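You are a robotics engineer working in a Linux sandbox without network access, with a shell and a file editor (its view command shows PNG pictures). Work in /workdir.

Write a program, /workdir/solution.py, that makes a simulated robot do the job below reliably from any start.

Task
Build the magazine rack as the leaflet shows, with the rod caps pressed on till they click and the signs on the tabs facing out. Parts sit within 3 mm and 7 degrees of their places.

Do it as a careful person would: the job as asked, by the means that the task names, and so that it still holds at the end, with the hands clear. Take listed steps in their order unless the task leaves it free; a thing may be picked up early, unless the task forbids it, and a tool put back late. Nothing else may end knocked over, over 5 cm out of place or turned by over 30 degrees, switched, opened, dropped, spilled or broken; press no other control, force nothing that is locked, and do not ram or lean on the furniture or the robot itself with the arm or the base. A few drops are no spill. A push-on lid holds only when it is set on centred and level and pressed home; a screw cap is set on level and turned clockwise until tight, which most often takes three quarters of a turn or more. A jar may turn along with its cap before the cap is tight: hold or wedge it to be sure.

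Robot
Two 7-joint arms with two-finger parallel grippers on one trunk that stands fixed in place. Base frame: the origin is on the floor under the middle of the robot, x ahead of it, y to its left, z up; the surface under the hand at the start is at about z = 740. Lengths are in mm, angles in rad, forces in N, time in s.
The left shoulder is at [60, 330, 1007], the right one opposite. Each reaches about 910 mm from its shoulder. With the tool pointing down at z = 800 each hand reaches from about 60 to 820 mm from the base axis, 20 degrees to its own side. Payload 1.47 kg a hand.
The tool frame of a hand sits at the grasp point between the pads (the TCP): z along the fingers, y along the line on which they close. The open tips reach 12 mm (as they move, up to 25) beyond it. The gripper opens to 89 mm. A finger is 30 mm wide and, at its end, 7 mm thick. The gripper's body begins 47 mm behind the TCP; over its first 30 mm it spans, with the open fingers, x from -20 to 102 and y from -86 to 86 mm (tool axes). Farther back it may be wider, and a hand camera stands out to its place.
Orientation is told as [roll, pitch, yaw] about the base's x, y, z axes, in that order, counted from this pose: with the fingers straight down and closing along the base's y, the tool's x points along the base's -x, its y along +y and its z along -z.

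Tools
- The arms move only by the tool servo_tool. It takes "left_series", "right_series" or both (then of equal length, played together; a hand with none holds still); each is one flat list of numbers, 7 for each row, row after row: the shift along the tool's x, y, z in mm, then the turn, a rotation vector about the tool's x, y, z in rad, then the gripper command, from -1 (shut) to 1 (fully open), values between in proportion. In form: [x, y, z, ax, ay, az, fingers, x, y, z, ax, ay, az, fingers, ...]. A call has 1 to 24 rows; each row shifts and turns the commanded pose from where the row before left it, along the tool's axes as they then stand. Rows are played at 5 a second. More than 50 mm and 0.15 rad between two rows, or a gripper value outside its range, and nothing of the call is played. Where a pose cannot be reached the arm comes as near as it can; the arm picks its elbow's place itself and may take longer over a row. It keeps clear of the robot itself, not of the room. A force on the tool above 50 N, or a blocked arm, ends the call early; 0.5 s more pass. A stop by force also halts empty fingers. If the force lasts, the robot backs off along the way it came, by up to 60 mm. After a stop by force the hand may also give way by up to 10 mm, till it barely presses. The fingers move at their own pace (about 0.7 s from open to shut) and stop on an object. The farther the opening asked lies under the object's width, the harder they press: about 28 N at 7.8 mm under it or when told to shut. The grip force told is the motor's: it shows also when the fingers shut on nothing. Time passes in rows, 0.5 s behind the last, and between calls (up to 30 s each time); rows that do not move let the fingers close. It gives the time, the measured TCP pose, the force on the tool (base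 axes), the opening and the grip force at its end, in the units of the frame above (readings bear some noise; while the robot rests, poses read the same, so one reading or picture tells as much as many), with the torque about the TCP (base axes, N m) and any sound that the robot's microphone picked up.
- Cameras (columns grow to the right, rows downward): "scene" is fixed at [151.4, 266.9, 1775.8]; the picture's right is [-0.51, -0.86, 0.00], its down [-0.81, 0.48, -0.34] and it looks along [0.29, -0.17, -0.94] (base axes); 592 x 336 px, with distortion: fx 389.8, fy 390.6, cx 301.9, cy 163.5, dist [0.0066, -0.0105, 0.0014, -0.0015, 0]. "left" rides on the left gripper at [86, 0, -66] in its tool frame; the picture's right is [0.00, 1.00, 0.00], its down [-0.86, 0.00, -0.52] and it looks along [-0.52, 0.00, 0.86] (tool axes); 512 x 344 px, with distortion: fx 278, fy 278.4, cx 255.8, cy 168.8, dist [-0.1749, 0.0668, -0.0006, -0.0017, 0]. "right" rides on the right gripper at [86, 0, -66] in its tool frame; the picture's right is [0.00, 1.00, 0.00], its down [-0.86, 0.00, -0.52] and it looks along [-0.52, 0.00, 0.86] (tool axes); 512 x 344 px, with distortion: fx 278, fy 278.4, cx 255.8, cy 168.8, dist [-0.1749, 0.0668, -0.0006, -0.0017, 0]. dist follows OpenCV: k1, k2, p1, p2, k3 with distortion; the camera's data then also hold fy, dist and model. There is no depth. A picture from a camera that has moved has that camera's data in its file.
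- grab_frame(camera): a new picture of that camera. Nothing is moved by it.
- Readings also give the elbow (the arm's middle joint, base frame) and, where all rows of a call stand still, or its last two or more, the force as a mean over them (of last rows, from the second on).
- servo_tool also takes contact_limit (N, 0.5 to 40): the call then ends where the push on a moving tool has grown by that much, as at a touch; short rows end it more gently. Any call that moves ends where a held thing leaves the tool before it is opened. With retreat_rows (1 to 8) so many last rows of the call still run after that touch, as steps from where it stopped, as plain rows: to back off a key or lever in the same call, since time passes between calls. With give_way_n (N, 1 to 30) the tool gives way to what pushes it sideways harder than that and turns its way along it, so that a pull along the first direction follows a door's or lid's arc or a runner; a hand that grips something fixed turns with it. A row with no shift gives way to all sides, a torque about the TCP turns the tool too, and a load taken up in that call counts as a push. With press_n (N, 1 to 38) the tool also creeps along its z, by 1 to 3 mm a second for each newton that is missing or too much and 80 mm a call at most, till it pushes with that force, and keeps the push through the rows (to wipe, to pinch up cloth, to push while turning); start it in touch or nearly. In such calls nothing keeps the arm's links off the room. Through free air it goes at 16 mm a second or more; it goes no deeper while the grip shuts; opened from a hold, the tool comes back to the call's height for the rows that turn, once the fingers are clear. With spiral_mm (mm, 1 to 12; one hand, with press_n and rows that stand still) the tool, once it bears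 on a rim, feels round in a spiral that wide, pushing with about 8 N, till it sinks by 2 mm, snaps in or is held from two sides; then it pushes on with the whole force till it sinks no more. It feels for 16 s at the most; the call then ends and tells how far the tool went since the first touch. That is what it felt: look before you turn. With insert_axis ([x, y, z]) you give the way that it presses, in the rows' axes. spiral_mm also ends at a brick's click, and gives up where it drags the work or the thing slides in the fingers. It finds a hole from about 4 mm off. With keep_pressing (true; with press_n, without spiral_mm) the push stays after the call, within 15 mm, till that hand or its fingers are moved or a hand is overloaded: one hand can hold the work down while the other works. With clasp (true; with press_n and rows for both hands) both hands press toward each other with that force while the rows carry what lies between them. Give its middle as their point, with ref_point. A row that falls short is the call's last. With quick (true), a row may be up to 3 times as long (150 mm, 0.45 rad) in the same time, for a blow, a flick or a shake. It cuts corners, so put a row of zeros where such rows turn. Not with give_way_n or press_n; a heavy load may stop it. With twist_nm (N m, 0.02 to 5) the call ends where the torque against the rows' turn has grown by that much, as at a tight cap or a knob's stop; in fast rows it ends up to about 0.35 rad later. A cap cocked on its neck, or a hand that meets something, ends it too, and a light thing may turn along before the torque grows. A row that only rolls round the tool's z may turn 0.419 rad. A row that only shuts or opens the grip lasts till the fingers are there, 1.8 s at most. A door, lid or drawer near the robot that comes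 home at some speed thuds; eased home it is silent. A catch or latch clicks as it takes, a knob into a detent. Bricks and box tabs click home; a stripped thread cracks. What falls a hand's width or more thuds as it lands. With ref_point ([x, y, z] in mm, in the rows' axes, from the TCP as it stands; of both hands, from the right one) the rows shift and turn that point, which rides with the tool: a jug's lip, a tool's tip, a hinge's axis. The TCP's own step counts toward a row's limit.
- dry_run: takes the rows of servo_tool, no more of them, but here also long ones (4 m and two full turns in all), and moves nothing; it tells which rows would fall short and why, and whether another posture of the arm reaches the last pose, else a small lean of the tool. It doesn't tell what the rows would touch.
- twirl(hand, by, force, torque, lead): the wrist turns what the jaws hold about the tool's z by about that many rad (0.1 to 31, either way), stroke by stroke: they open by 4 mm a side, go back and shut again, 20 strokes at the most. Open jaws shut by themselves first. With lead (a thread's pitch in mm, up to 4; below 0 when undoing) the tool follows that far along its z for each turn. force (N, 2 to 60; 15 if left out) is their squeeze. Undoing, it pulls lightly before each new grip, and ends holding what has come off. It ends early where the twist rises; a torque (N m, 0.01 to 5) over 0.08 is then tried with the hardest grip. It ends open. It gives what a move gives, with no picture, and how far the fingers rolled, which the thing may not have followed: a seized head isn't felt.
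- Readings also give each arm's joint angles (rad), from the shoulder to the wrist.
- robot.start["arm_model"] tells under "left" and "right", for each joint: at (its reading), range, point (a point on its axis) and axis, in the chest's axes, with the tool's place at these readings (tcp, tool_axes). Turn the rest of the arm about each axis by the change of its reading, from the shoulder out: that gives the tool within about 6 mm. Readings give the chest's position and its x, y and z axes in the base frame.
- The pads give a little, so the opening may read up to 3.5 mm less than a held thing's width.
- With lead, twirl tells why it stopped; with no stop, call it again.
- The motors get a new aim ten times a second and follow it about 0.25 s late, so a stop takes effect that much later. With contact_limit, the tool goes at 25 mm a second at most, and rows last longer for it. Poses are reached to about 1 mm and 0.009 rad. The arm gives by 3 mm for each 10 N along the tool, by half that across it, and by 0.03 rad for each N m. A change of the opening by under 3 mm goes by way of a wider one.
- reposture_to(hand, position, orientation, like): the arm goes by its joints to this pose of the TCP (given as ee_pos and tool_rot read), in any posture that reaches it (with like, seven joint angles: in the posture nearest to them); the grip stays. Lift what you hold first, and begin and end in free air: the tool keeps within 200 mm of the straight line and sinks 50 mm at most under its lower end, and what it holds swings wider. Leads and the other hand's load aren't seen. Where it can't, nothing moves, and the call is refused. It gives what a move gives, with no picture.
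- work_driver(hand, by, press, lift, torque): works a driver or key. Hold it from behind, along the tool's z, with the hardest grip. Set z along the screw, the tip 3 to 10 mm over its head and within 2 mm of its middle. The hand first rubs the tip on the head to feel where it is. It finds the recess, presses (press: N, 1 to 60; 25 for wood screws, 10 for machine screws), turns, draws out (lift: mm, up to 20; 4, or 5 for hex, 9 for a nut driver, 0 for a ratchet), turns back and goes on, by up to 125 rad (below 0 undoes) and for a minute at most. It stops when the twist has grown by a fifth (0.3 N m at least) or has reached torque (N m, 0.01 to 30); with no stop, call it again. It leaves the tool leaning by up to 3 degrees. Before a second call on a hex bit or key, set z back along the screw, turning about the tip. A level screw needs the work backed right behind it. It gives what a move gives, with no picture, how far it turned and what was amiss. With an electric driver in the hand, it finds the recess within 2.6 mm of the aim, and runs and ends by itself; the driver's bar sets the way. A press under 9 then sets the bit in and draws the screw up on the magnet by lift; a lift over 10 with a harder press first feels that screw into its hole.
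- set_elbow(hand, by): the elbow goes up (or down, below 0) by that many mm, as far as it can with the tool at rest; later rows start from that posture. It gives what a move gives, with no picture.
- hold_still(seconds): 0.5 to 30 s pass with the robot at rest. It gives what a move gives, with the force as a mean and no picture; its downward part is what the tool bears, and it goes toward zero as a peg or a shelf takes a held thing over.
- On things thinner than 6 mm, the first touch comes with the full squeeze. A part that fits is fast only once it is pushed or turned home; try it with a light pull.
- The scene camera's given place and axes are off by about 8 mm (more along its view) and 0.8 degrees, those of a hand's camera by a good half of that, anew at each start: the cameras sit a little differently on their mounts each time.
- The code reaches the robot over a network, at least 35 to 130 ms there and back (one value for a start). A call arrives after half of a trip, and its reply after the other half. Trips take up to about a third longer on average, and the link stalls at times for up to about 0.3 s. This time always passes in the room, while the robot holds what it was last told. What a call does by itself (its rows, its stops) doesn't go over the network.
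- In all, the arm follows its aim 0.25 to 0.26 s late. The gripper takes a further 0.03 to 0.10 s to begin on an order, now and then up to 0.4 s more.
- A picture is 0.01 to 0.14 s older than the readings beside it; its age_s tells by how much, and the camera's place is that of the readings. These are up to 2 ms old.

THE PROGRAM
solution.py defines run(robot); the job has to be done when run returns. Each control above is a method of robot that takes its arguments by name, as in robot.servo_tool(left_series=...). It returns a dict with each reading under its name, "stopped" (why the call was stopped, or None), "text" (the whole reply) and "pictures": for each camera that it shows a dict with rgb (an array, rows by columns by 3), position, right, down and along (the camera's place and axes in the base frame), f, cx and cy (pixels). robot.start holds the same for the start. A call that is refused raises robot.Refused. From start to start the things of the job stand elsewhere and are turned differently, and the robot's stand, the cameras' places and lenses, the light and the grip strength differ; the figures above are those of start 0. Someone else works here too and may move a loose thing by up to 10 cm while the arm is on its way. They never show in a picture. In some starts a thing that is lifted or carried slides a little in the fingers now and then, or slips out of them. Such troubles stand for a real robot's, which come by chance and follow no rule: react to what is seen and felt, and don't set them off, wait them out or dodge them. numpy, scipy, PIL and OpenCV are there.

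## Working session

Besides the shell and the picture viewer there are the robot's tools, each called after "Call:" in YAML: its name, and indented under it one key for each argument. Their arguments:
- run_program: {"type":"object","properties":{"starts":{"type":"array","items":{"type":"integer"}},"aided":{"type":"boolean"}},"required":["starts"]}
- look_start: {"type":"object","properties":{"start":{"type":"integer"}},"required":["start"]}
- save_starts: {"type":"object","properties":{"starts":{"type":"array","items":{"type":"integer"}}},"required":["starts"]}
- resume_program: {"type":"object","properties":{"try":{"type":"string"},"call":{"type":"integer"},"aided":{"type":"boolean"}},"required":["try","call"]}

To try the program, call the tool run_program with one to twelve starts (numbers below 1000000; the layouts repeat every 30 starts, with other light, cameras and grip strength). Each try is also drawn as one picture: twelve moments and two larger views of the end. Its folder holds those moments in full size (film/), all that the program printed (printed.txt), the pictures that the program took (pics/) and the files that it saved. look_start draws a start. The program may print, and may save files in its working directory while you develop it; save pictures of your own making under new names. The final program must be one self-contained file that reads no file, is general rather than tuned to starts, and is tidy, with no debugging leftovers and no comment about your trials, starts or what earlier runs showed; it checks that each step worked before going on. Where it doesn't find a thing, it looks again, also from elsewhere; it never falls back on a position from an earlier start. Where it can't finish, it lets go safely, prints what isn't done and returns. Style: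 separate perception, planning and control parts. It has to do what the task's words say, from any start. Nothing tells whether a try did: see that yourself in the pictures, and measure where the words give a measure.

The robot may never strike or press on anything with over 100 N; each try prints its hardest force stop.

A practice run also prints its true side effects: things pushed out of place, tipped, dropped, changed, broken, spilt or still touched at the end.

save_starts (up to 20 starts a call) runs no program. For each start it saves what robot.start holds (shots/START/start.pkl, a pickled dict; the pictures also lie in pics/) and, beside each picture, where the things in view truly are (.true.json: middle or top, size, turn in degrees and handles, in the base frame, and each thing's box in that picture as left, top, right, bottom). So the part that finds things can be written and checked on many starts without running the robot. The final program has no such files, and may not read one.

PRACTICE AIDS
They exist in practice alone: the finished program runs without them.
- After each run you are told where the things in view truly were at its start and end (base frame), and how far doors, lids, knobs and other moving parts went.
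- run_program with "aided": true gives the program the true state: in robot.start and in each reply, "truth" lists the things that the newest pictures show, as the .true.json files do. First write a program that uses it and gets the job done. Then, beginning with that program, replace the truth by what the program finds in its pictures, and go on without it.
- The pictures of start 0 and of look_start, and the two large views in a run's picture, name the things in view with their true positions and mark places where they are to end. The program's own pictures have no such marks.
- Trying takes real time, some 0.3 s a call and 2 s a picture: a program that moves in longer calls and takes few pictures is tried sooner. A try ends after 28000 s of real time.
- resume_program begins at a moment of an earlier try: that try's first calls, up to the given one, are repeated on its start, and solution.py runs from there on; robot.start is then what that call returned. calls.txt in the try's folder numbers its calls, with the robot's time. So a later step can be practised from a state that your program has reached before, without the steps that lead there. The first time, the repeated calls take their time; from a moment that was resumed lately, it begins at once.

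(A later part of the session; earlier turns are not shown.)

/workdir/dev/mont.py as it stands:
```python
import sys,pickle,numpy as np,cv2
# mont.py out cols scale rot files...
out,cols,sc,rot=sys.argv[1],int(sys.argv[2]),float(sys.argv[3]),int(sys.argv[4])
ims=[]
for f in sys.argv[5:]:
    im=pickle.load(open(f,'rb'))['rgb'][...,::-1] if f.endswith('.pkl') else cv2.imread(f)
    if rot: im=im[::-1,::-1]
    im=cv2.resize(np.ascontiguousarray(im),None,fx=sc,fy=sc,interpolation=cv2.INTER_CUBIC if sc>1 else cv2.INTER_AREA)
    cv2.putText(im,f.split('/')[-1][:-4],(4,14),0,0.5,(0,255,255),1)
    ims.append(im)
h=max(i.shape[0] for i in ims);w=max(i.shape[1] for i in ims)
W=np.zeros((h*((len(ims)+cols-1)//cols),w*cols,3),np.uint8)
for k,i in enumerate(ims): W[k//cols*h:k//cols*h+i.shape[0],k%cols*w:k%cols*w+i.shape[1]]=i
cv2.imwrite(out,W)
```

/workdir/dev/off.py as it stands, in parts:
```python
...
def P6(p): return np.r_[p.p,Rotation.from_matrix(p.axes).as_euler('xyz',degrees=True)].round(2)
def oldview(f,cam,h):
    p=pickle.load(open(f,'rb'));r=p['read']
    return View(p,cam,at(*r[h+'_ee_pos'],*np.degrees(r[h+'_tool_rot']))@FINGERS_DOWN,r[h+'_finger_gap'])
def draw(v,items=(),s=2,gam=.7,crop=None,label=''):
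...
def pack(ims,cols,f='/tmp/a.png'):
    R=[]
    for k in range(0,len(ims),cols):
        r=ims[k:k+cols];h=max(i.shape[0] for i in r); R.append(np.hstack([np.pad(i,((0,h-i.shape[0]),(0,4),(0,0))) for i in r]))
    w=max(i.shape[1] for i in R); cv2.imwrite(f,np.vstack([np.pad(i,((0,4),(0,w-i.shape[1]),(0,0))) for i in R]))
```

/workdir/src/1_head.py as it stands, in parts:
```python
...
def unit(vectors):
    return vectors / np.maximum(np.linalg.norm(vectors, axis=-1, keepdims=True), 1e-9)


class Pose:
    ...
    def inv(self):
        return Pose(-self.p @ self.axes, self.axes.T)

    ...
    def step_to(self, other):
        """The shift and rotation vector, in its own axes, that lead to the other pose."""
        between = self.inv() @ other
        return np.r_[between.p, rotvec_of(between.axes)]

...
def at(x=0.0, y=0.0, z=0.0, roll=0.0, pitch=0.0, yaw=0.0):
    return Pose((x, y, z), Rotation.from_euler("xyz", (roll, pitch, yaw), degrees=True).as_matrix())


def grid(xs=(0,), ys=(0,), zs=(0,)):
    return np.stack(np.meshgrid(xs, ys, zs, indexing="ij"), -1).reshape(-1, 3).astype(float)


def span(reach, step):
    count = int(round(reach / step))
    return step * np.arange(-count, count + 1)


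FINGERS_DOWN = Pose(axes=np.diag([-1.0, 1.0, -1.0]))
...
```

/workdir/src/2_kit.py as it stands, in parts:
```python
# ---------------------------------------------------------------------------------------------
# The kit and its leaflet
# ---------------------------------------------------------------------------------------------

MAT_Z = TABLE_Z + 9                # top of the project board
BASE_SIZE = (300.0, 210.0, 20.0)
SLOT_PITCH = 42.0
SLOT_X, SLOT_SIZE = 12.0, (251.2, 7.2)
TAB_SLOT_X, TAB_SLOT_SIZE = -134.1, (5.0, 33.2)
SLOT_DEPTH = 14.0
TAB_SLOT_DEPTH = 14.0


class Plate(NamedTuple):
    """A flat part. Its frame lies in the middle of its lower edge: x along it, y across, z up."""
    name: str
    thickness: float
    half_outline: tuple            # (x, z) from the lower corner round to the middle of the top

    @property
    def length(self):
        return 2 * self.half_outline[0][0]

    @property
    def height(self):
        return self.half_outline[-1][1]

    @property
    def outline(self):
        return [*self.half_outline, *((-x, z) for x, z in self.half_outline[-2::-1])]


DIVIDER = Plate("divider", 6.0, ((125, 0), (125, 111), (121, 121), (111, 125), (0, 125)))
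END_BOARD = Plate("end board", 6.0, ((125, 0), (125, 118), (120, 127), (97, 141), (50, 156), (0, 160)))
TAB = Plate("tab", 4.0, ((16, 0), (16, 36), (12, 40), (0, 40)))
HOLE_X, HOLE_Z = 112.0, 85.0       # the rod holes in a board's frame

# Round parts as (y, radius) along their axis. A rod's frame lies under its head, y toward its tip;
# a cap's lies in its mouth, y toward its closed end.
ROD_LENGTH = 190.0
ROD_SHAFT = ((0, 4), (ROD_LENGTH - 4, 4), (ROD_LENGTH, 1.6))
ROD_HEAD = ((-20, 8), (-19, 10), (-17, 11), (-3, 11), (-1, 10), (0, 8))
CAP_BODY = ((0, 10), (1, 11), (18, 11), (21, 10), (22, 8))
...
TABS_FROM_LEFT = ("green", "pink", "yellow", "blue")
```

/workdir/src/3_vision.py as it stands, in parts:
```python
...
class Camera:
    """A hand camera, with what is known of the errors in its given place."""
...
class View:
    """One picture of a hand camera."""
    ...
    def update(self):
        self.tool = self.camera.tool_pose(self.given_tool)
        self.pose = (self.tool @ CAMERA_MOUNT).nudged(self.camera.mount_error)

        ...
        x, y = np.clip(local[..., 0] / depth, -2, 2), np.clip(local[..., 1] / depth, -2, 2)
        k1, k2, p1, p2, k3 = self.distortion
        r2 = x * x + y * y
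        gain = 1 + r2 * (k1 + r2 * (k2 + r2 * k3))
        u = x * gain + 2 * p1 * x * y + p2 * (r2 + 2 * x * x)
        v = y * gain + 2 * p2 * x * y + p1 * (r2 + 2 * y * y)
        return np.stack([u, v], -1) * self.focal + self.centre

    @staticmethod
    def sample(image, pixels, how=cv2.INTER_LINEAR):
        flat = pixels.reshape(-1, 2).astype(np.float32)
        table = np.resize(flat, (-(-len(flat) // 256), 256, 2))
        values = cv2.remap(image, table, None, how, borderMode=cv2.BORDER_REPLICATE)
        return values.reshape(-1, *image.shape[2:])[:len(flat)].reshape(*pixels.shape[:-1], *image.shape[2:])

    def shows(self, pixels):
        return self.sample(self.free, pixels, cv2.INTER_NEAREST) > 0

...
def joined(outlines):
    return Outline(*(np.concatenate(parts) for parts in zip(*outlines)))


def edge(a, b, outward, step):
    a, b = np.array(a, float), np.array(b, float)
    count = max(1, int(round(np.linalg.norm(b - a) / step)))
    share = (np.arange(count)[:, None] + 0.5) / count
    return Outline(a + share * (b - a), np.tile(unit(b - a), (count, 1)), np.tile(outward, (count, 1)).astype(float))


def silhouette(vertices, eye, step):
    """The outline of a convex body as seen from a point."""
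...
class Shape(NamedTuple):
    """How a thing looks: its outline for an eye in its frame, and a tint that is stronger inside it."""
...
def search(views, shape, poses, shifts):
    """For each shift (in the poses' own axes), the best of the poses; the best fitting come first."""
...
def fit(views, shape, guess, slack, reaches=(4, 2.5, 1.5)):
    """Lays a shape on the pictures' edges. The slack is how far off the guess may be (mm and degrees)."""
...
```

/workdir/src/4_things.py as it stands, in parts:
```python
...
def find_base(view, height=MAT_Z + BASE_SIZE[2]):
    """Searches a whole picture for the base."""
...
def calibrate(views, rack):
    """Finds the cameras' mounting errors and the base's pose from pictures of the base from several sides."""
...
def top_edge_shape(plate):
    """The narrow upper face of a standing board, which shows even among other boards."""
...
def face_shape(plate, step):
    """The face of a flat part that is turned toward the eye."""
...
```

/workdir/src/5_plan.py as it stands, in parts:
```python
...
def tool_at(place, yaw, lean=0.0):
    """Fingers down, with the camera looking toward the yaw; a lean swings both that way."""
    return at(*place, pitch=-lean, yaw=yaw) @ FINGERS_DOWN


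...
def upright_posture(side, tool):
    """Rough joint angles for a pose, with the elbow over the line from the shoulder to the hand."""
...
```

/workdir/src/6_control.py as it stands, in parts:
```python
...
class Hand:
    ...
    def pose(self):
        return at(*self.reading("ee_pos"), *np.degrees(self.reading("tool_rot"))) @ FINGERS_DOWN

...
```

View /tmp/a.png

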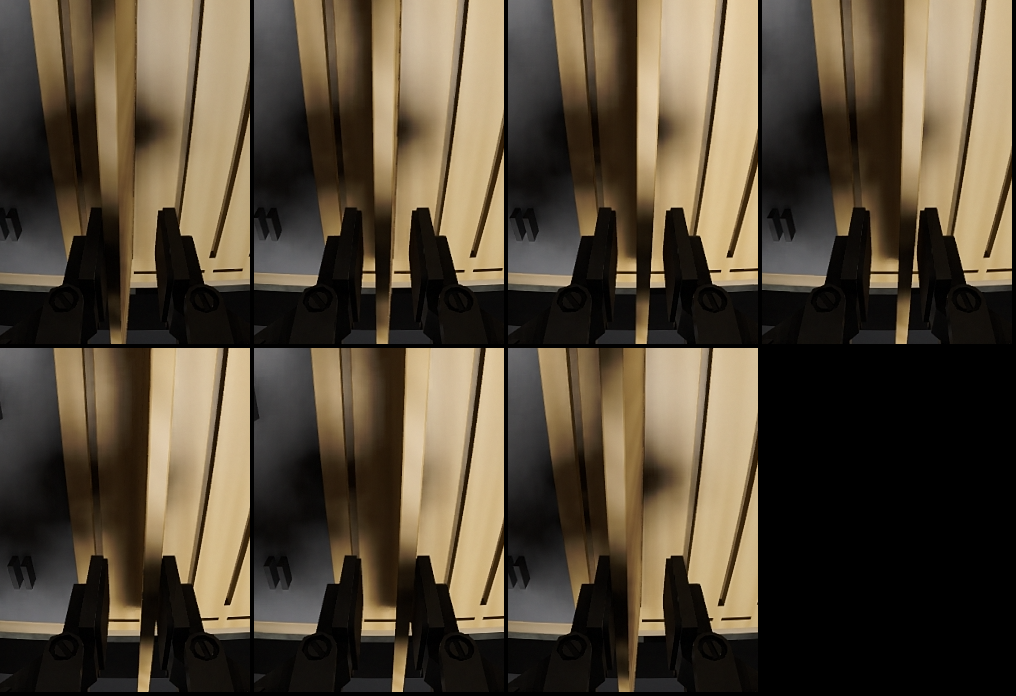

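```bash
cd /workdir; cat >> dev/off.py <<'E'
def load(run):
    """views by call number"""
    log=pickle.load(open(f'/workdir/runs/{run}/log.pk','rb')); cams={'left':Camera(),'right':Camera()}; rd={}; V={}
    for i,(n,k,r) in enumerate(log):
        if isinstance(r,str): continue
        rd.update(r)
        if n=='grab_frame' and k['camera']!='scene':
            h=k['camera']; V[i]=View(r['pictures'][h],cams[h],at(*rd[h+'_ee_pos'],*np.degrees(rd[h+'_tool_rot']))@FINGERS_DOWN,rd[h+'_finger_gap']); V[i].side=h; V[i].gap=rd[h+'_finger_gap']
    for v in V.values(): v.update()
    return log,V
E
cat > /tmp/t.py <<'E'
exec(open('/workdir/dev/off.py').read())
log,V=load('010_start3'); print([(i,v.side[0]) for i,v in V.items()])
cv=[V[i] for i in V if i<=14 or 20<i<=27]
f=calibrate(cv,find_base(cv[0]).pose); rack=f.pose; print(P6(rack))
for v in V.values(): v.update()
ims=[]
for i in (105,107,109,111,113,115,117):
    v=V[i]; sh=top_edge_shape(DIVIDER)
    g=next(search([v],sh,[rack@at(12,42,-10)],grid([0],span(12,.5))))
    f=fit([v],sh,g.pose,(.1,3,.1,.01,.01,1)); print(i,P6(rack.inv()@f.pose),f.quality,P6(rack.inv()@v.tool))
    ims.append(draw(v,[(sh,f.pose)],s=1))
for i in (94,104,119):
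    v=V[i]; sh=face_shape(DIVIDER,6)
    g=next(search([v],sh,[rack@at(12,42,-10,roll=r) for r in span(5,.5)],grid([0])))
    f=fit([v],sh,g.pose,(1,.3,.3,3,.01,.1)); print(i,P6(rack.inv()@f.pose),f.quality)
    ims.append(draw(v,[(sh,f.pose)],s=1))
pack([ims[0],ims[6],ims[-2],ims[-1]],2)
E
python3 /tmp/t.py
```

```text
[(4, 'l'), (6, 'l'), (8, 'l'), (10, 'l'), (12, 'l'), (14, 'l'), (17, 'l'), (19, 'l'), (21, 'r'), (23, 'r'), (25, 'r'), (27, 'r'), (30, 'l'), (40, 'l'), (41, 'r'), (48, 'r'), (51, 'r'), (52, 'l'), (58, 'r'), (94, 'r'), (104, 'r'), (105, 'l'), (107, 'l'), (109, 'l'), (111, 'l'), (113, 'l'), (115, 'l'), (117, 'l'), (119, 'r')]
[464.79  60.16 768.42   0.02  -0.    -0.02]
105 [ 12.    50.07 -10.01  -0.     0.    -0.04] 0.5 [ 12.05  41.76 118.76 179.73  -0.41   0.02]
107 [ 12.    49.86 -10.     0.     0.     0.08] 0.4722222222222222 [ 11.34  48.34 118.48 179.72  -0.4    0.03]
109 [ 12.    49.83 -10.01   0.     0.     0.04] 0.5789473684210527 [ 11.75  50.93 118.46 179.74  -0.41   0.05]
111 [ 12.    49.95 -10.01   0.     0.     0.04] 0.65625 [ 11.85  54.26 118.35 179.75  -0.41   0.03]
113 [ 12.    50.82 -10.02   0.     0.    -0.04] 0.6296296296296297 [ 11.44  57.06 118.46 179.73  -0.41   0.02]
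115 [ 12.    52.87 -10.02   0.     0.    -0.01] 0.7142857142857143 [ 11.44  59.3  118.27 179.64  -0.4   -0.01]
117 [ 12.    50.19 -10.01  -0.     0.    -0.06] 0.5 [ 11.54  41.87 118.38 179.73  -0.39   0.02]
94 [12.12 42.11 -9.94  0.61  0.    0.01] 0.7622950819672131
104 [11.73 42.26 -9.04 -4.98  0.    0.02] 0.6885245901639344
119 [11.91 42.29 -8.92 -1.08  0.    0.09] 0.7622950819672131
```

View /tmp/a.png

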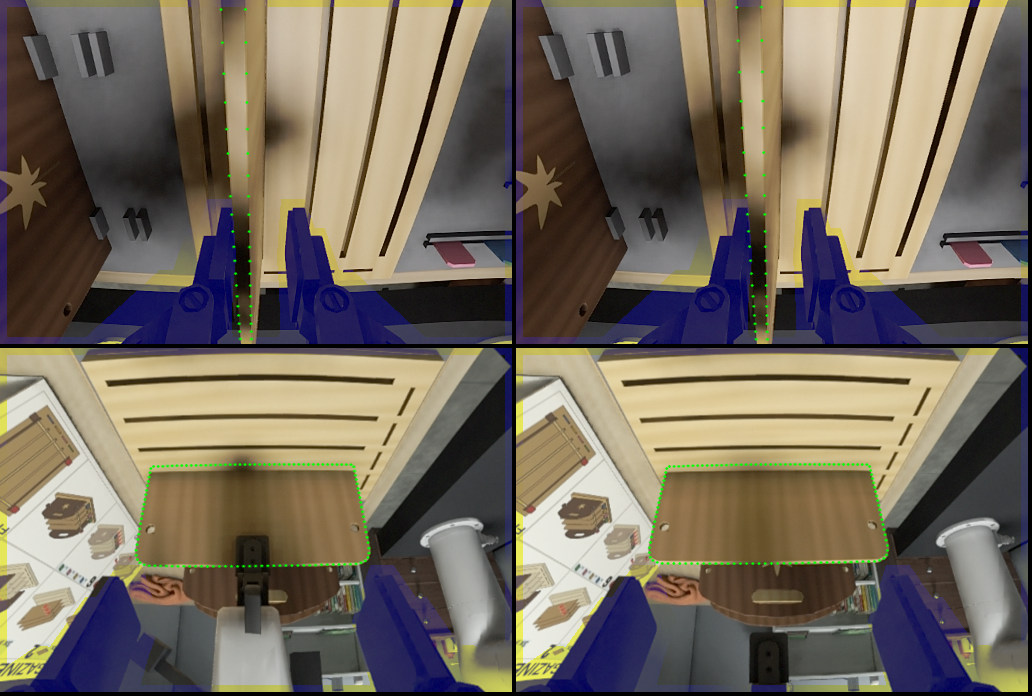

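```bash
cd /workdir; ls runs/007_start3/*.pkl | xargs -n1 basename | tr '\n' ' '; cat dev/ex3.py | head -60
```

```text
G-0.3.pkl G-0.6.pkl G-0.8.pkl G-1.pkl G0.pkl L0.pkl L1.pkl L2.pkl L3.pkl L4.pkl L5.pkl L6.pkl L7.pkl L8.pkl Lb0.pkl Lb1.pkl R0.pkl R1.pkl R2.pkl R3.pkl R4.pkl R5.pkl R6.pkl Rb0.pkl Rb1.pkl Rb2.pkl Rp0.pkl Rp1.pkl Rp2.pkl Rp3.pkl def run(robot):
    b=Bot(robot)
    B=np.array([t for t in robot.start['truth'] if t['name']=='rack project board'][0]['centre'],float); B[2]=0
    def rep(h,p,R,like):
        e=Rot.from_matrix(R@R0).as_euler('xyz')
        b.last=robot.reposture_to(hand=h,position=[float(v) for v in p],orientation=[float(v) for v in e],like=like)
        b.cmd[h]=(np.array(p,float),R)
        print('rep',h,b.last['time_s'],b.last[h+'_ee_pos']-np.array(p),b.last[h+'_tool_rot'],b.last[h+'_joint angles'],b.last[h+'_elbow'],b.last['stopped'])
    def snap(h,name):
        r=robot.grab_frame(camera=h); p=dict(r['pictures'][h]); p['read']={k:v for k,v in b.last.items() if k!='pictures'}; p['cmd']=b.cmd[h]; p['gtext']=r['text']
        pickle.dump(p,open(name+'.pkl','wb')); print(name,b.last[h+'_joint angles'],b.last[h+'_elbow'])
    def look(h,target,dist,pitch,yaw,name):
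        R=deg(0,0,yaw)@R0@deg(0,pitch-59,0)
        a=R@np.array([-0.5168,0,0.8561])
        b.cam_to(h,B+target-a*dist,R,hold=3); snap(h,name)
    b.move('right',[400,-350,1050])
    rep('left',B+[0,0,1050],deg(0,0,180),[.5,0,0,2,0,1.2,.5])
    look('left',[0,0,769],330,85,180,'L0')
    look('left',[0,0,769],330,59,180,'L1')
    look('left',[60,0,769],250,75,180,'L2')
    look('left',[-80,0,769],250,75,180,'L3')
    look('left',[0,0,769],330,70,240,'L4')
    look('left',[0,0,769],330,85,270,'L5')
    look('left',[0,0,769],330,70,180,'L6')
    look('left',[0,0,769],330,80,100,'L7')
    look('left',[0,0,769],330,60,130,'L8')
    b.move('left',B+[0,0,1050],deg(0,0,180))
    look('left',[0,260,830],300,75,180,'Lb0')
    look('left',[0,260,830],300,50,130,'Lb1')
    b.move('left',B+[0,260,1000],deg(0,0,180),hold=1)
    for d in ([.3,0,0],[.3,0,0],[0,.3,0],[0,-.3,0],[-1,0,0],[0,0,-.5],[0,2,0],[0,0,0],[0,0,0]):
        b.move('left',b.cmd['left'][0]+d,hold=1)
    for g in (0,-.3,-.6,-.8,-1):
        b.move('left',b.cmd['left'][0],g=g,hold=2); snap('left',f'G{g}')
    b.move('left',[400,450,1100],g=1)
    rep('right',B+[0,-50,1050],deg(0,0,90),[.5,0,0,2,0,1.2,2])
    look('right',[0,0,769],330,85,90,'R0')
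    look('right',[0,0,769],330,59,90,'R1')
    look('right',[0,0,769],330,70,140,'R2')
    look('right',[0,0,769],330,85,180,'R3')
    look('right',[0,0,769],330,60,190,'R4')
    look('right',[0,0,769],280,80,240,'R5')
    look('right',[0,0,769],330,70,140,'R6')
    look('right',[0,160,830],270,35,90,'Rb0')
    look('right',[-100,160,840],200,35,90,'Rb1')
    look('right',[100,160,840],200,35,90,'Rb2')
    b.move('right',B+[0,-260,1000],deg(0,0,90))
    look('right',[60,-260,760],250,75,90,'Rp0')
    look('right',[-25,-260,760],180,70,90,'Rp1')
    look('right',[0,-260,760],280,75,180,'Rp2')
    look('right',[-25,-260,760],170,59,180,'Rp3')
```

```bash
cd /workdir; python3 dev/mont.py /tmp/a.png 2 1.4 1 runs/007_start3/{Rp0,Rp1,Rp2,Rp3,Lb0,Lb1}.pkl
```

```text
(no output)
```

View /tmp/a.png

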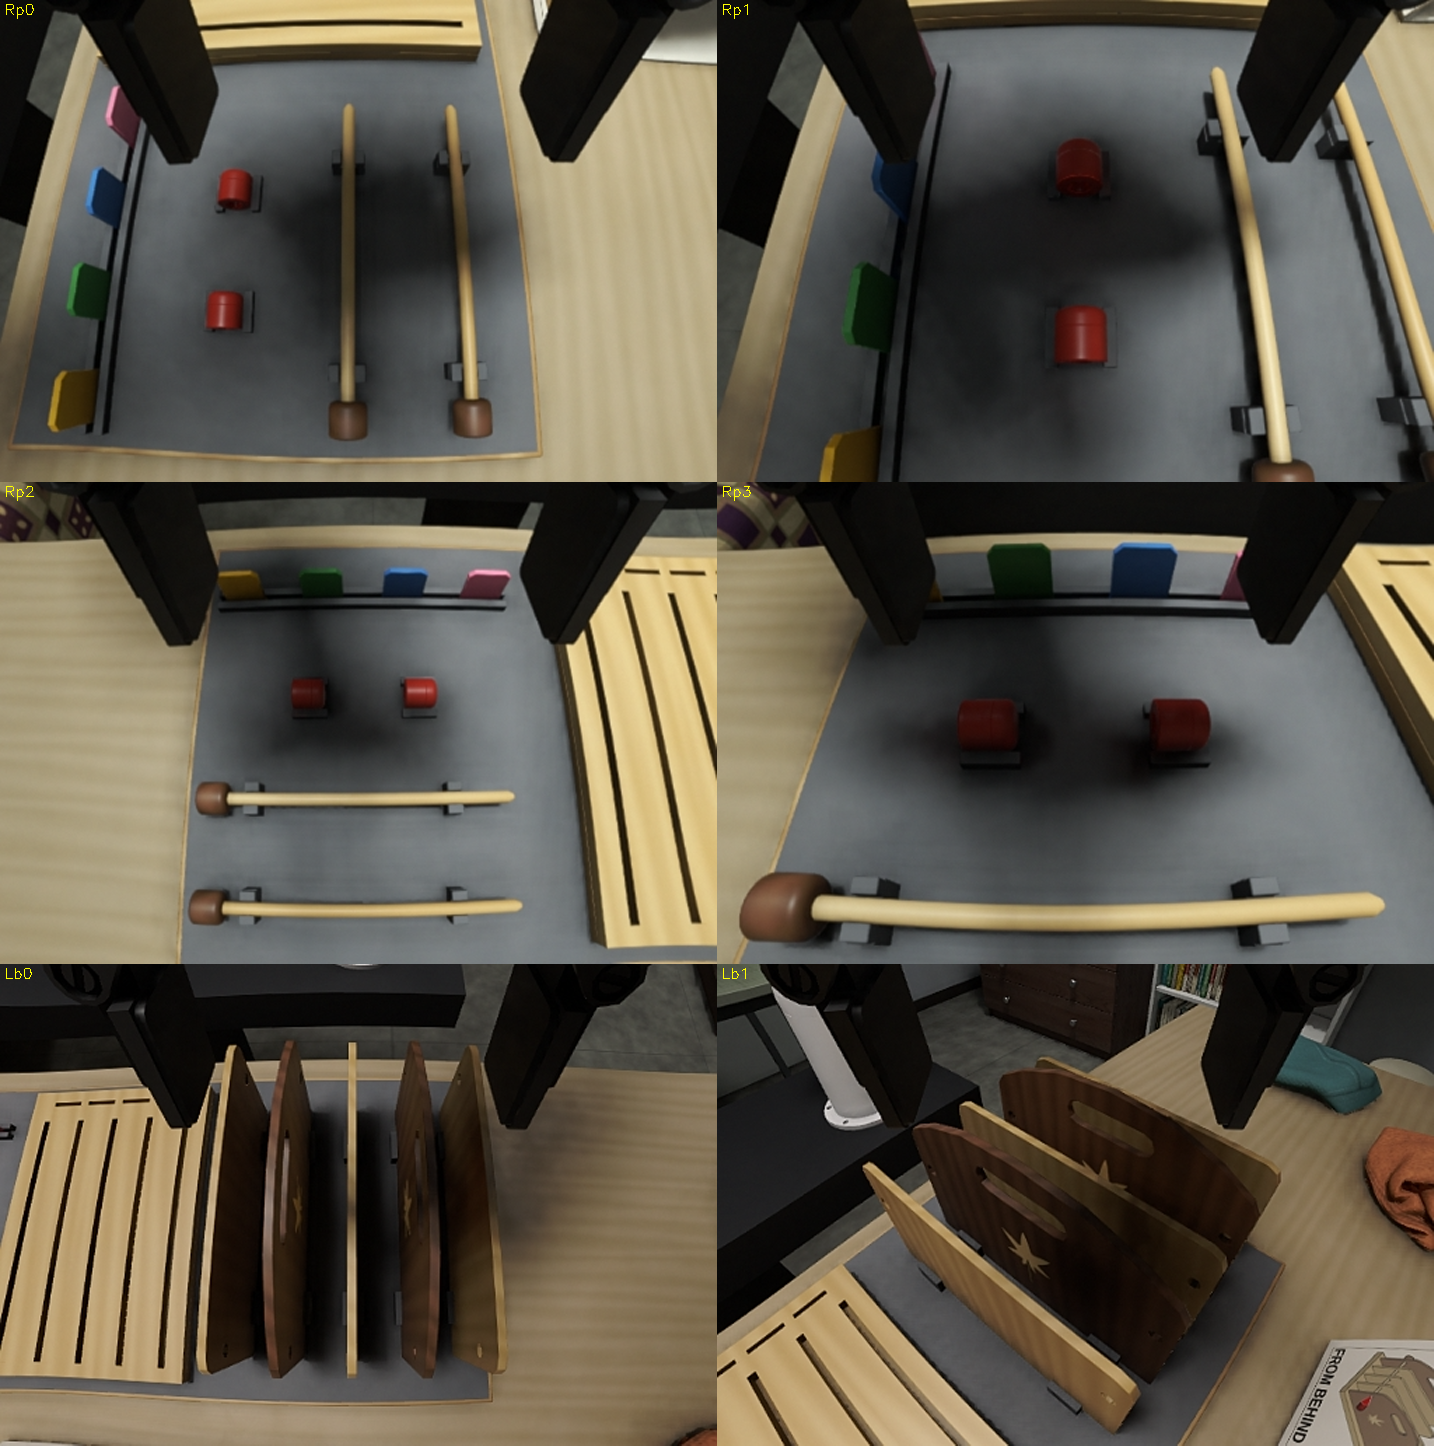

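```bash
cd /workdir; cat > /tmp/t.py <<'E'
exec(open('/workdir/dev/off.py').read())
import json; sys.path.insert(0,'dev'); from kin import Kin
lay={}
for s in range(30):
    for f in glob.glob(f'shots/{s}/**/*.true.json',recursive=True):
        t=json.load(open(f)); t=t['things'] if isinstance(t,dict) and 'things' in t else t
        for o in t:
            if o['name']=='rack project board': lay[s]=tuple(int(round(c)) for c in o['centre'][:2])
print(lay)
import collections; print(sorted(collections.Counter(lay.values()).items()))
pickle.dump(lay,open('dev/layouts.pk','wb'))
st=pickle.load(open('shots/0/start.pkl','rb')); K={h:Kin(st,h) for h in ('left','right')}
print(K['left'].rng.T, K['right'].rng.T)
def chk(h,T):
    q,e,P=K[h].ik(T.p,T.axes,np.array(upright_posture(h,T)))
    m=np.minimum(q-K[h].rng[:,0],K[h].rng[:,1]-q)
    return f'{e:3.0f}/e{P[3,2]:.0f}/j{m.argmin()+1}:{m.min():.2f}/{q[5]:.1f}'
for B in sorted(set(lay.values())):
    r=at(*B,769)
    print(B,'brd',chk('left',r@tool_at((12,-84,295),180)),chk('left',r@tool_at((0,355,285),180)),'cap',chk('left',r@tool_at((-25,-290,10),270,12)),chk('left',r@tool_at((-25,-290,80),270,12)),chk('left',r@tool_at((-100,110,95),270,12)))
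    for h in K: print('    tab',h,*[chk(h,r@tool_at(p,0,15)) for p in ((-122,-354,30),(-122,-165,30),(-146,-63,40),(-146,63,40))])
E
python3 /tmp/t.py
```

```text
{0: (465, 160), 1: (415, 210), 2: (465, 110), 3: (465, 60), 4: (465, 10), 5: (465, 60), 6: (415, 160), 7: (415, 60), 8: (465, 60), 9: (465, 60), 10: (515, 60), 11: (465, 160), 12: (465, 10), 13: (415, 160), 14: (415, 110), 15: (465, 60), 16: (415, 110), 17: (415, 110), 18: (415, 110), 19: (415, 160), 20: (515, 160), 21: (415, 110), 22: (415, 110), 23: (465, 10), 24: (415, 110), 25: (415, 110), 26: (415, 110), 27: (515, 160), 28: (465, 60), 29: (465, 210)}
[((415, 60), 1), ((415, 110), 9), ((415, 160), 3), ((415, 210), 1), ((465, 10), 3), ((465, 60), 6), ((465, 110), 1), ((465, 160), 2), ((465, 210), 1), ((515, 60), 1), ((515, 160), 2)]
[[-3.05 -2.02 -3.05 -0.05 -3.05 -1.66 -3.05]
 [ 3.05  2.06  3.05  3.16  3.05  3.11  3.05]] [[-3.05 -2.02 -3.05 -0.05 -3.05 -1.66 -3.05]
 [ 3.05  2.06  3.05  3.16  3.05  3.11  3.05]]
(415, 60) brd   0/e1293/j4:1.52/1.4   0/e1298/j4:0.99/1.4 cap   0/e1192/j7:0.60/0.6   0/e1218/j7:0.57/0.8   0/e1289/j4:0.30/0.7
    tab left   0/e1172/j2:1.25/0.9   0/e1272/j4:0.92/0.5   0/e1300/j4:0.55/0.5   0/e1266/j4:0.25/0.7
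    tab right   1/e1154/j4:0.00/1.0   0/e1303/j4:0.30/0.4   0/e1301/j4:0.53/0.5   0/e1272/j4:0.96/0.6
(415, 110) brd   0/e1300/j4:1.38/1.4   0/e1301/j4:1.03/1.3 cap   0/e1219/j7:0.68/0.5   0/e1244/j7:0.64/0.7   0/e1274/j4:0.28/0.9
    tab left   0/e1209/j7:1.40/0.8   0/e1286/j4:0.75/0.5   0/e1304/j4:0.40/0.4   0/e1209/j4:0.14/1.0
    tab right   0/e1196/j4:0.06/0.9   0/e1303/j4:0.42/0.4   0/e1293/j4:0.69/0.5   0/e1254/j4:1.15/0.7
(415, 160) brd   0/e1304/j4:1.27/1.4   0/e1303/j4:1.09/1.3 cap   0/e1240/j7:0.77/0.5   0/e1263/j7:0.72/0.6   0/e1263/j4:0.27/1.0
    tab left   0/e1237/j4:1.27/0.7   0/e1296/j4:0.59/0.4   0/e1297/j4:0.29/0.5   1/e1155/j4:0.02/1.1
    tab right   0/e1229/j4:0.15/0.8   0/e1298/j4:0.56/0.4   0/e1280/j4:0.87/0.6   0/e1229/j4:1.37/0.8
(415, 210) brd   0/e1305/j4:1.18/1.4   0/e1305/j4:1.17/1.3 cap   0/e1256/j7:0.87/0.4   0/e1278/j7:0.81/0.6   0/e1269/j4:0.28/1.0
    tab left   0/e1259/j4:1.07/0.6   0/e1302/j4:0.44/0.4   0/e1237/j4:0.20/0.9  12/e975/j4:0.00/1.6
    tab right   0/e1271/j4:0.25/0.7   0/e1288/j4:0.72/0.5   0/e1264/j4:1.05/0.6   0/e1197/j2:1.36/0.9
(465, 10) brd   0/e1260/j4:1.32/1.5   0/e1304/j4:1.11/1.3 cap   0/e1129/j7:0.59/0.8   0/e1155/j7:0.57/1.0   0/e1304/j4:0.52/0.6
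    tab left   0/e1089/j4:0.89/1.1   0/e1245/j4:1.19/0.6   0/e1286/j4:0.79/0.5   0/e1304/j4:0.41/0.4
    tab right   0/e1231/j4:0.17/0.6   0/e1303/j4:0.30/0.3   0/e1303/j4:0.47/0.4   0/e1281/j4:0.85/0.5
(465, 60) brd   0/e1279/j4:1.51/1.4   0/e1304/j4:1.13/1.3 cap   0/e1171/j7:0.66/0.7   0/e1197/j7:0.63/0.8   0/e1302/j4:0.45/0.7
    tab left   0/e1157/j2:1.19/0.9   0/e1264/j4:1.00/0.5   0/e1296/j4:0.63/0.4   0/e1304/j4:0.30/0.4
    tab right   0/e1236/j4:0.18/0.6   0/e1303/j4:0.39/0.3   0/e1297/j4:0.61/0.4   0/e1265/j4:1.03/0.6
(465, 110) brd   0/e1291/j4:1.55/1.4   0/e1305/j4:1.18/1.3 cap   0/e1200/j7:0.74/0.6   0/e1226/j7:0.71/0.8   0/e1299/j4:0.41/0.7
    tab left   0/e1197/j7:1.31/0.8   0/e1279/j4:0.83/0.5   0/e1302/j4:0.48/0.4   0/e1265/j4:0.25/0.7
    tab right   0/e1253/j4:0.22/0.6   0/e1299/j4:0.51/0.3   0/e1287/j4:0.77/0.5   0/e1245/j4:1.22/0.7
(465, 160) brd   0/e1298/j4:1.43/1.4   0/e1304/j4:1.24/1.3 cap   0/e1223/j7:0.83/0.6   0/e1248/j7:0.79/0.7   0/e1297/j4:0.40/0.8
    tab left   0/e1227/j7:1.32/0.7   0/e1290/j4:0.68/0.4   0/e1305/j4:0.35/0.4   0/e1226/j4:0.17/0.8
    tab right   0/e1283/j4:0.27/0.5   0/e1292/j4:0.65/0.4   0/e1274/j4:0.94/0.6   0/e1220/j7:1.35/0.8
(465, 210) brd   0/e1302/j4:1.34/1.4   0/e1302/j4:1.32/1.3 cap   0/e1242/j7:0.93/0.5   0/e1265/j7:0.87/0.7   0/e1298/j4:0.41/0.8
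    tab left   0/e1250/j4:1.14/0.6   0/e1298/j4:0.54/0.4   0/e1290/j4:0.28/0.5   0/e1199/j4:0.11/0.8
    tab right   0/e1304/j4:0.30/0.3   0/e1281/j4:0.80/0.5   0/e1256/j4:1.12/0.6   0/e1186/j2:1.31/0.9
(515, 60) brd   0/e1256/j4:1.29/1.5   0/e1302/j4:1.30/1.3 cap   0/e1141/j7:0.71/0.8   0/e1167/j7:0.68/0.9   0/e1304/j4:0.61/0.7
    tab left   0/e1135/j2:1.11/1.0   0/e1254/j4:1.10/0.5   0/e1289/j4:0.73/0.4   0/e1304/j4:0.40/0.3
    tab right   0/e1295/j4:0.29/0.3   0/e1299/j4:0.51/0.3   0/e1290/j4:0.71/0.4   0/e1256/j4:1.12/0.6
(515, 160) brd   0/e1285/j4:1.59/1.4   0/e1298/j4:1.41/1.4 cap   0/e1203/j7:0.88/0.6   0/e1228/j7:0.84/0.8   0/e1304/j4:0.56/0.8
    tab left   0/e1213/j7:1.22/0.7   0/e1282/j4:0.78/0.4   0/e1302/j4:0.46/0.3   0/e1290/j4:0.29/0.4
    tab right   0/e1304/j4:0.33/0.2   0/e1284/j4:0.76/0.4   0/e1265/j4:1.03/0.6   0/e1207/j7:1.26/0.8
```

```bash
cd /workdir; python3 - <<'E'
s=open('src/2_kit.py').read()
s=s.replace("SLOT_DEPTH = 14.0\nTAB_SLOT_DEPTH = 14.0\n","SLOT_DEPTH = 10.0\n")
open('src/2_kit.py','w').write(s)
s=open('src/4_things.py').read()
s=s[:s.index("# ---------------------------------------------------------------------------------------------\n# Perception: boards")]
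s+='''# ---------------------------------------------------------------------------------------------
# Perception: the loose parts
# ---------------------------------------------------------------------------------------------

class Colour(NamedTuple):
    hue: float
    hue_slack: float
    least_saturation: float
    tint: tuple

    def matches(self, rgb):
        hue, saturation, value = cv2.cvtColor(np.float32(rgb).reshape(1, -1, 3), cv2.COLOR_RGB2HSV)[0].T
        like = np.abs((hue - self.hue + 180) % 360 - 180) < self.hue_slack
        return (like & (saturation > self.least_saturation) & (value > 25)).reshape(np.shape(rgb)[:-1])


COLOURS = {
    "red": Colour(0, 12, 0.6, (1, -0.6, -0.4)),
    "green": Colour(115, 40, 0.35, (-0.5, 1, -0.5)),
    "pink": Colour(334, 19, 0.25, (0.7, -1, 0.3)),
    "yellow": Colour(44, 14, 0.7, (0.6, 0.4, -1)),
    "blue": Colour(213, 22, 0.5, (-1, 0, 1)),
}
WOOD = (0.7, 0, -0.7)


def plate_vertices(plate):
    return np.array([(x, side * plate.thickness / 2, z) for x, z in plate.outline for side in (-1, 1)], float)


def round_vertices(profile):
    turns = np.linspace(0, 2 * np.pi, 20, endpoint=False)
    return np.array([(radius * np.cos(turn), y, radius * np.sin(turn)) for y, radius in profile for turn in turns])


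def body_shape(bodies, step, tint=None):
    """A thing that is made of convex bodies."""
    return Shape(lambda eye: joined([silhouette(vertices, eye, step) for vertices in bodies]), tint)


def top_edge_shape(plate):
    """The narrow upper face of a standing board, which shows even among other boards."""
    top = plate.outline[2:-2]
    half = plate.thickness / 2
    outline = joined([edge((a[0], side * half, a[1]), (b[0], side * half, b[1]), (0, side, 0), 6)
                      for a, b in zip(top, top[1:]) for side in (-1, 1)])
    return Shape(lambda eye: outline)


def face_shape(plate, step):
    """The face of a flat part that is turned toward the eye."""
    def outline(eye):
        y = np.sign(eye[1]) * plate.thickness / 2
        corners = plate.outline
        return joined([edge((a[0], y, a[1]), (b[0], y, b[1]), unit(np.array([b[1] - a[1], 0, a[0] - b[0]])), step)
                       for a, b in zip(corners, corners[1:] + corners[:1])])
    return Shape(outline)


def rod_shape(tint):
    return body_shape([round_vertices(ROD_SHAFT), round_vertices(ROD_HEAD)], 4, tint)


def cap_shape():
    return body_shape([round_vertices(CAP_BODY)], 2, COLOURS["red"].tint)


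def tab_shape(colour):
    return body_shape([plate_vertices(TAB)], 2, COLOURS[colour].tint)


def distinct(candidates, apart, count):
    """The first few of the candidates that do not lie on an earlier one."""
    kept = []
    for candidate in candidates:
        if all((np.abs(other.pose.step_to(candidate.pose)[:3]) > apart).any() for other in kept):
            kept.append(candidate)
            if len(kept) == count:
                break
    return kept


def colour_spots(view, colour, plane):
    """Where patches of a colour lie on a plane, in its frame; the largest come first."""
    mask = cv2.morphologyEx(np.uint8(COLOURS[colour].matches(view.rgb)) * view.free, cv2.MORPH_OPEN, np.ones((3, 3)))
    _, _, sizes, centres = cv2.connectedComponentsWithStats(mask)
    order = [k for k in np.argsort(-sizes[:, cv2.CC_STAT_AREA]) if k and sizes[k, cv2.CC_STAT_AREA] > 40]
    return [view.on_plane(centres[k], plane) for k in order]


'''
open('src/4_things.py','w').write(s)
s=open('src/3_vision.py').read()
s=s.replace('''    @staticmethod
    def sample(''','''    def on_plane(self, pixel, plane):
        """The point of a plane that a pixel shows, in the plane's frame."""
        lens = np.array([[self.focal[0], 0, self.centre[0]], [0, self.focal[1], self.centre[1]], [0, 0, 1]])
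        flat = cv2.undistortPoints(np.float64(pixel).reshape(1, 1, 2), lens, np.float64(self.distortion))
        eye = plane.inv() @ self.pose
        ray = eye.axes @ np.r_[flat.ravel(), 1]
        return eye.p - ray * eye.p[2] / min(ray[2], -1e-3)

    @staticmethod
    def sample(''')
open('src/3_vision.py','w').write(s)
E
cat > /tmp/t.py <<'E'
exec(open('/workdir/dev/off.py').read())
L,R=Camera(),Camera(); D='/workdir/runs/007_start3/'
V={n:oldview(D+n+'.pkl',L if n[0]=='L' else R,'left' if n[0]=='L' else 'right') for n in 'L0 L1 L2 L4 L5 L7 L8 R0 R1 R2 R3 R4 Rp0 Rp1 Rp2 Rp3 Lb0 Lb1'.split()}
cv=[v for n,v in V.items() if len(n)==2]
f=calibrate(cv,find_base(cv[0]).pose); rack=f.pose; print(P6(rack),f.quality)
for v in V.values(): v.update()
ims=[]
for ns in (['Rp0'],['Rp2'],['Rp0','Rp2']):
    vs=[V[n] for n in ns]; t=time.time(); sh=rod_shape(WOOD)
    c=distinct(search(vs,sh,[rack@at(0,-350,-2)],grid(span(170,2),span(60,3))),(15,300,9),4); it=[]
    for g in c:
        f=fit(vs,sh,g.pose,(2,3,1,.5,0,1)); print(ns,'rod',round(g.quality,2),P6(rack.inv()@f.pose),round(f.quality,2)); it.append((sh,f.pose))
    print(time.time()-t)
ims.append(draw(V['Rp0'],it[:2]))
for n in ('Rp0','Rp1','Rp2','Rp3'):
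    v=V[n]; it=[]
    for p in colour_spots(v,'red',rack@at(z=-9))[:3]:
        sh=cap_shape(); g=next(search([v],sh,[rack@at(*p[:2],-9,yaw=y)@at(y=-11) for y in (0,)],grid(span(6,1),span(6,1))))
        f=fit([v],sh,g.pose,(2,2,.5,0,0,5)); print(n,'cap',p,round(g.quality,2),P6(rack.inv()@f.pose),round(f.quality,2)); it.append((sh,f.pose))
    for col in TABS_FROM_LEFT:
      for p in colour_spots(v,col,rack@at(z=4))[:2]:
        sh=tab_shape(col); g=next(search([v],sh,[rack@at(*p[:2],-20,yaw=90)],grid(span(10,1),span(10,1))))
        f=fit([v],sh,g.pose,(2,2,.5,1,0,2)); print(n,col,p,round(g.quality,2),P6(rack.inv()@f.pose),round(f.quality,2)); it.append((sh,f.pose))
    if n!='Rp0': ims.append(draw(v,it))
pack(ims,2)
log,W=load('010_start3')
cv=[W[i] for i in W if i<=14 or 20<i<=27]
rack=calibrate(cv,find_base(cv[0]).pose).pose
for v in W.values(): v.update()
for pl in (DIVIDER,END_BOARD):
    vs=[W[17],W[19]]; sh=top_edge_shape(pl); t=time.time()
    for g in distinct(search(vs,sh,[rack@at(0,270,-20)],grid(span(40,8),span(160,1))),(300,15,9),5):
        f=fit(vs,sh,g.pose,(3,2,1,0,0,1)); print(pl.name,round(g.quality,2),P6(rack.inv()@f.pose),round(f.quality,2))
    print(time.time()-t)
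E
python3 /tmp/t.py
```

```text
[464.88  60.22 768.88   0.01  -0.     0.09] 0.9807383627608347
['Rp0'] rod 0.54 [  50.56 -350.11   -1.88    0.2    -0.      0.03] 0.88
['Rp0'] rod 0.51 [ 120.6  -350.     -1.85    0.17   -0.      0.06] 0.91
['Rp0'] rod 0.28 [ 161.86 -388.73   -1.43    0.29   -0.      0.15] 0.37
['Rp0'] rod 0.27 [-154.48 -392.64   -1.59    0.2     0.     -0.2 ] 0.45
0.3857614994049072
['Rp2'] rod 0.55 [ 120.26 -349.97   -1.75    0.06   -0.      0.07] 0.92
['Rp2'] rod 0.54 [  50.09 -349.91   -1.89    0.03    0.     -0.01] 0.89
['Rp2'] rod 0.25 [-155.93 -380.86   -1.77   -0.04   -0.     -0.14] 0.39
['Rp2'] rod 0.24 [-169.   -387.04   -1.92    0.15    0.     -0.22] 0.43
0.2835536003112793
['Rp0', 'Rp2'] rod 0.54 [  50.46 -349.92   -1.22   -0.04    0.      0.04] 0.87
['Rp0', 'Rp2'] rod 0.53 [ 120.3  -349.85   -1.06   -0.1     0.      0.03] 0.92
['Rp0', 'Rp2'] rod 0.26 [-155.37 -387.64   -3.23   -0.36    0.      0.24] 0.44
['Rp0', 'Rp2'] rod 0.19 [-170.1  -390.2    -4.     -1.07    0.01    0.73] 0.31
0.5349681377410889
Rp0 cap [ -25.15 -218.97    0.  ] 0.72 [ -25.25 -229.82   -9.07   -0.     -0.      0.89] 0.94
Rp0 cap [ -25.01 -298.66    0.  ] 0.76 [ -25.43 -309.87   -9.26   -0.     -0.      0.59] 1.0
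Rp0 green [-112.71 -290.68    0.  ] 0.4 [-110.38 -290.9   -20.2    -0.16    0.     90.56] 0.68
Rp0 pink [-101.92 -184.22    0.  ] 0.11 [-102.94 -169.97  -19.68    0.3     0.     89.15] 0.41
Rp0 yellow [-111.17 -354.78    0.  ] 0.51 [-110.41 -353.96  -20.26   -0.02   -0.     90.13] 0.69
Rp0 blue [-110.93 -227.95    0.  ] 0.46 [-111.31 -227.35  -20.15    0.71   -0.     90.45] 0.72
Rp1 cap [ -24.9  -298.41    0.  ] 0.78 [ -24.84 -309.52   -9.36    0.     -0.      0.31] 0.96
Rp1 cap [ -24.69 -218.76    0.  ] 0.73 [ -24.92 -229.84   -8.87    0.      0.     -0.31] 0.98
Rp1 green [-118.95 -289.71    0.  ] 0.4 [-110.47 -290.71  -20.47    0.13    0.     90.16] 0.65
Rp1 yellow [-111.08 -345.68    0.  ] 0.48 [-110.81 -354.16  -19.96    1.05    0.01   88.82] 0.67
Rp1 blue [-113.22 -236.56    0.  ] 0.35 [-113.37 -226.05  -20.52    3.09   -0.03   91.11] 0.8
Rp2 cap [ -25.98 -299.42    0.  ] 0.74 [ -25.75 -310.44   -9.12    0.     -0.      0.5 ] 0.96
Rp2 cap [ -25.17 -218.4     0.  ] 0.77 [ -26.14 -229.15   -9.28   -0.      0.     -0.17] 1.0
Rp2 green [-117.53 -290.95    0.  ] 0.4 [-116.36 -291.15  -19.8     7.8    -0.04   90.53] 0.82
Rp2 pink [-109.61 -168.85    0.  ] 0.43 [-114.85 -163.6   -20.26    3.73   -0.04   91.09] 0.92
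Rp2 yellow [-111.28 -353.33    0.  ] 0.6 [-115.94 -356.    -19.96    6.39   -0.06   91.08] 0.83
Rp2 yellow [-43.53  -4.13   0.  ] 0.02 [-41.53  -5.13 -20.     0.     0.    90.  ] 0.06
Rp2 blue [-111.33 -227.56    0.  ] 0.44 [-116.29 -227.19  -19.79    7.76    0.03   89.53] 0.99
Rp3 cap [ -26.94 -300.37    0.  ] 0.71 [ -26.02 -310.26   -8.81    0.      0.     -0.27] 0.96
Rp3 cap [ -26.26 -217.82    0.  ] 0.65 [ -26.03 -229.4    -9.22   -0.      0.      0.87] 0.86
Rp3 green [-124.95 -292.89    0.  ] 0.33 [-124.3  -292.92  -18.92    0.3     0.01   87.95] 0.53
Rp3 blue [-112.9  -227.14    0.  ] 0.46 [-112.77 -227.4   -20.14    1.63   -0.01   90.91] 0.68
divider 0.86 [ -0.25 258.99 -20.13  -0.     0.     0.01] 0.99
divider 0.73 [ -1.05 355.08 -20.97  -0.     0.    -0.  ] 0.96
divider 0.72 [ -0.52 118.77 -20.56   0.     0.     0.02] 0.79
divider 0.69 [  0.56 163.02 -20.08  -0.     0.     0.01] 0.85
divider 0.58 [-22.78 195.96 -19.27  -0.     0.     0.31] 0.43
0.21507692337036133
end board 0.82 [ -1.29 211.04 -19.81   0.     0.     0.03] 0.99
end board 0.66 [ -0.56 306.92 -20.53   0.     0.     0.01] 0.86
end board 0.62 [  1.04 168.41 -21.92  -0.    -0.    -0.14] 0.52
end board 0.54 [  3.38 146.9  -15.55  -0.     0.    -0.09] 0.39
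end board 0.51 [  2.24 253.55 -21.     0.     0.     0.88] 0.39
0.19062352180480957
```

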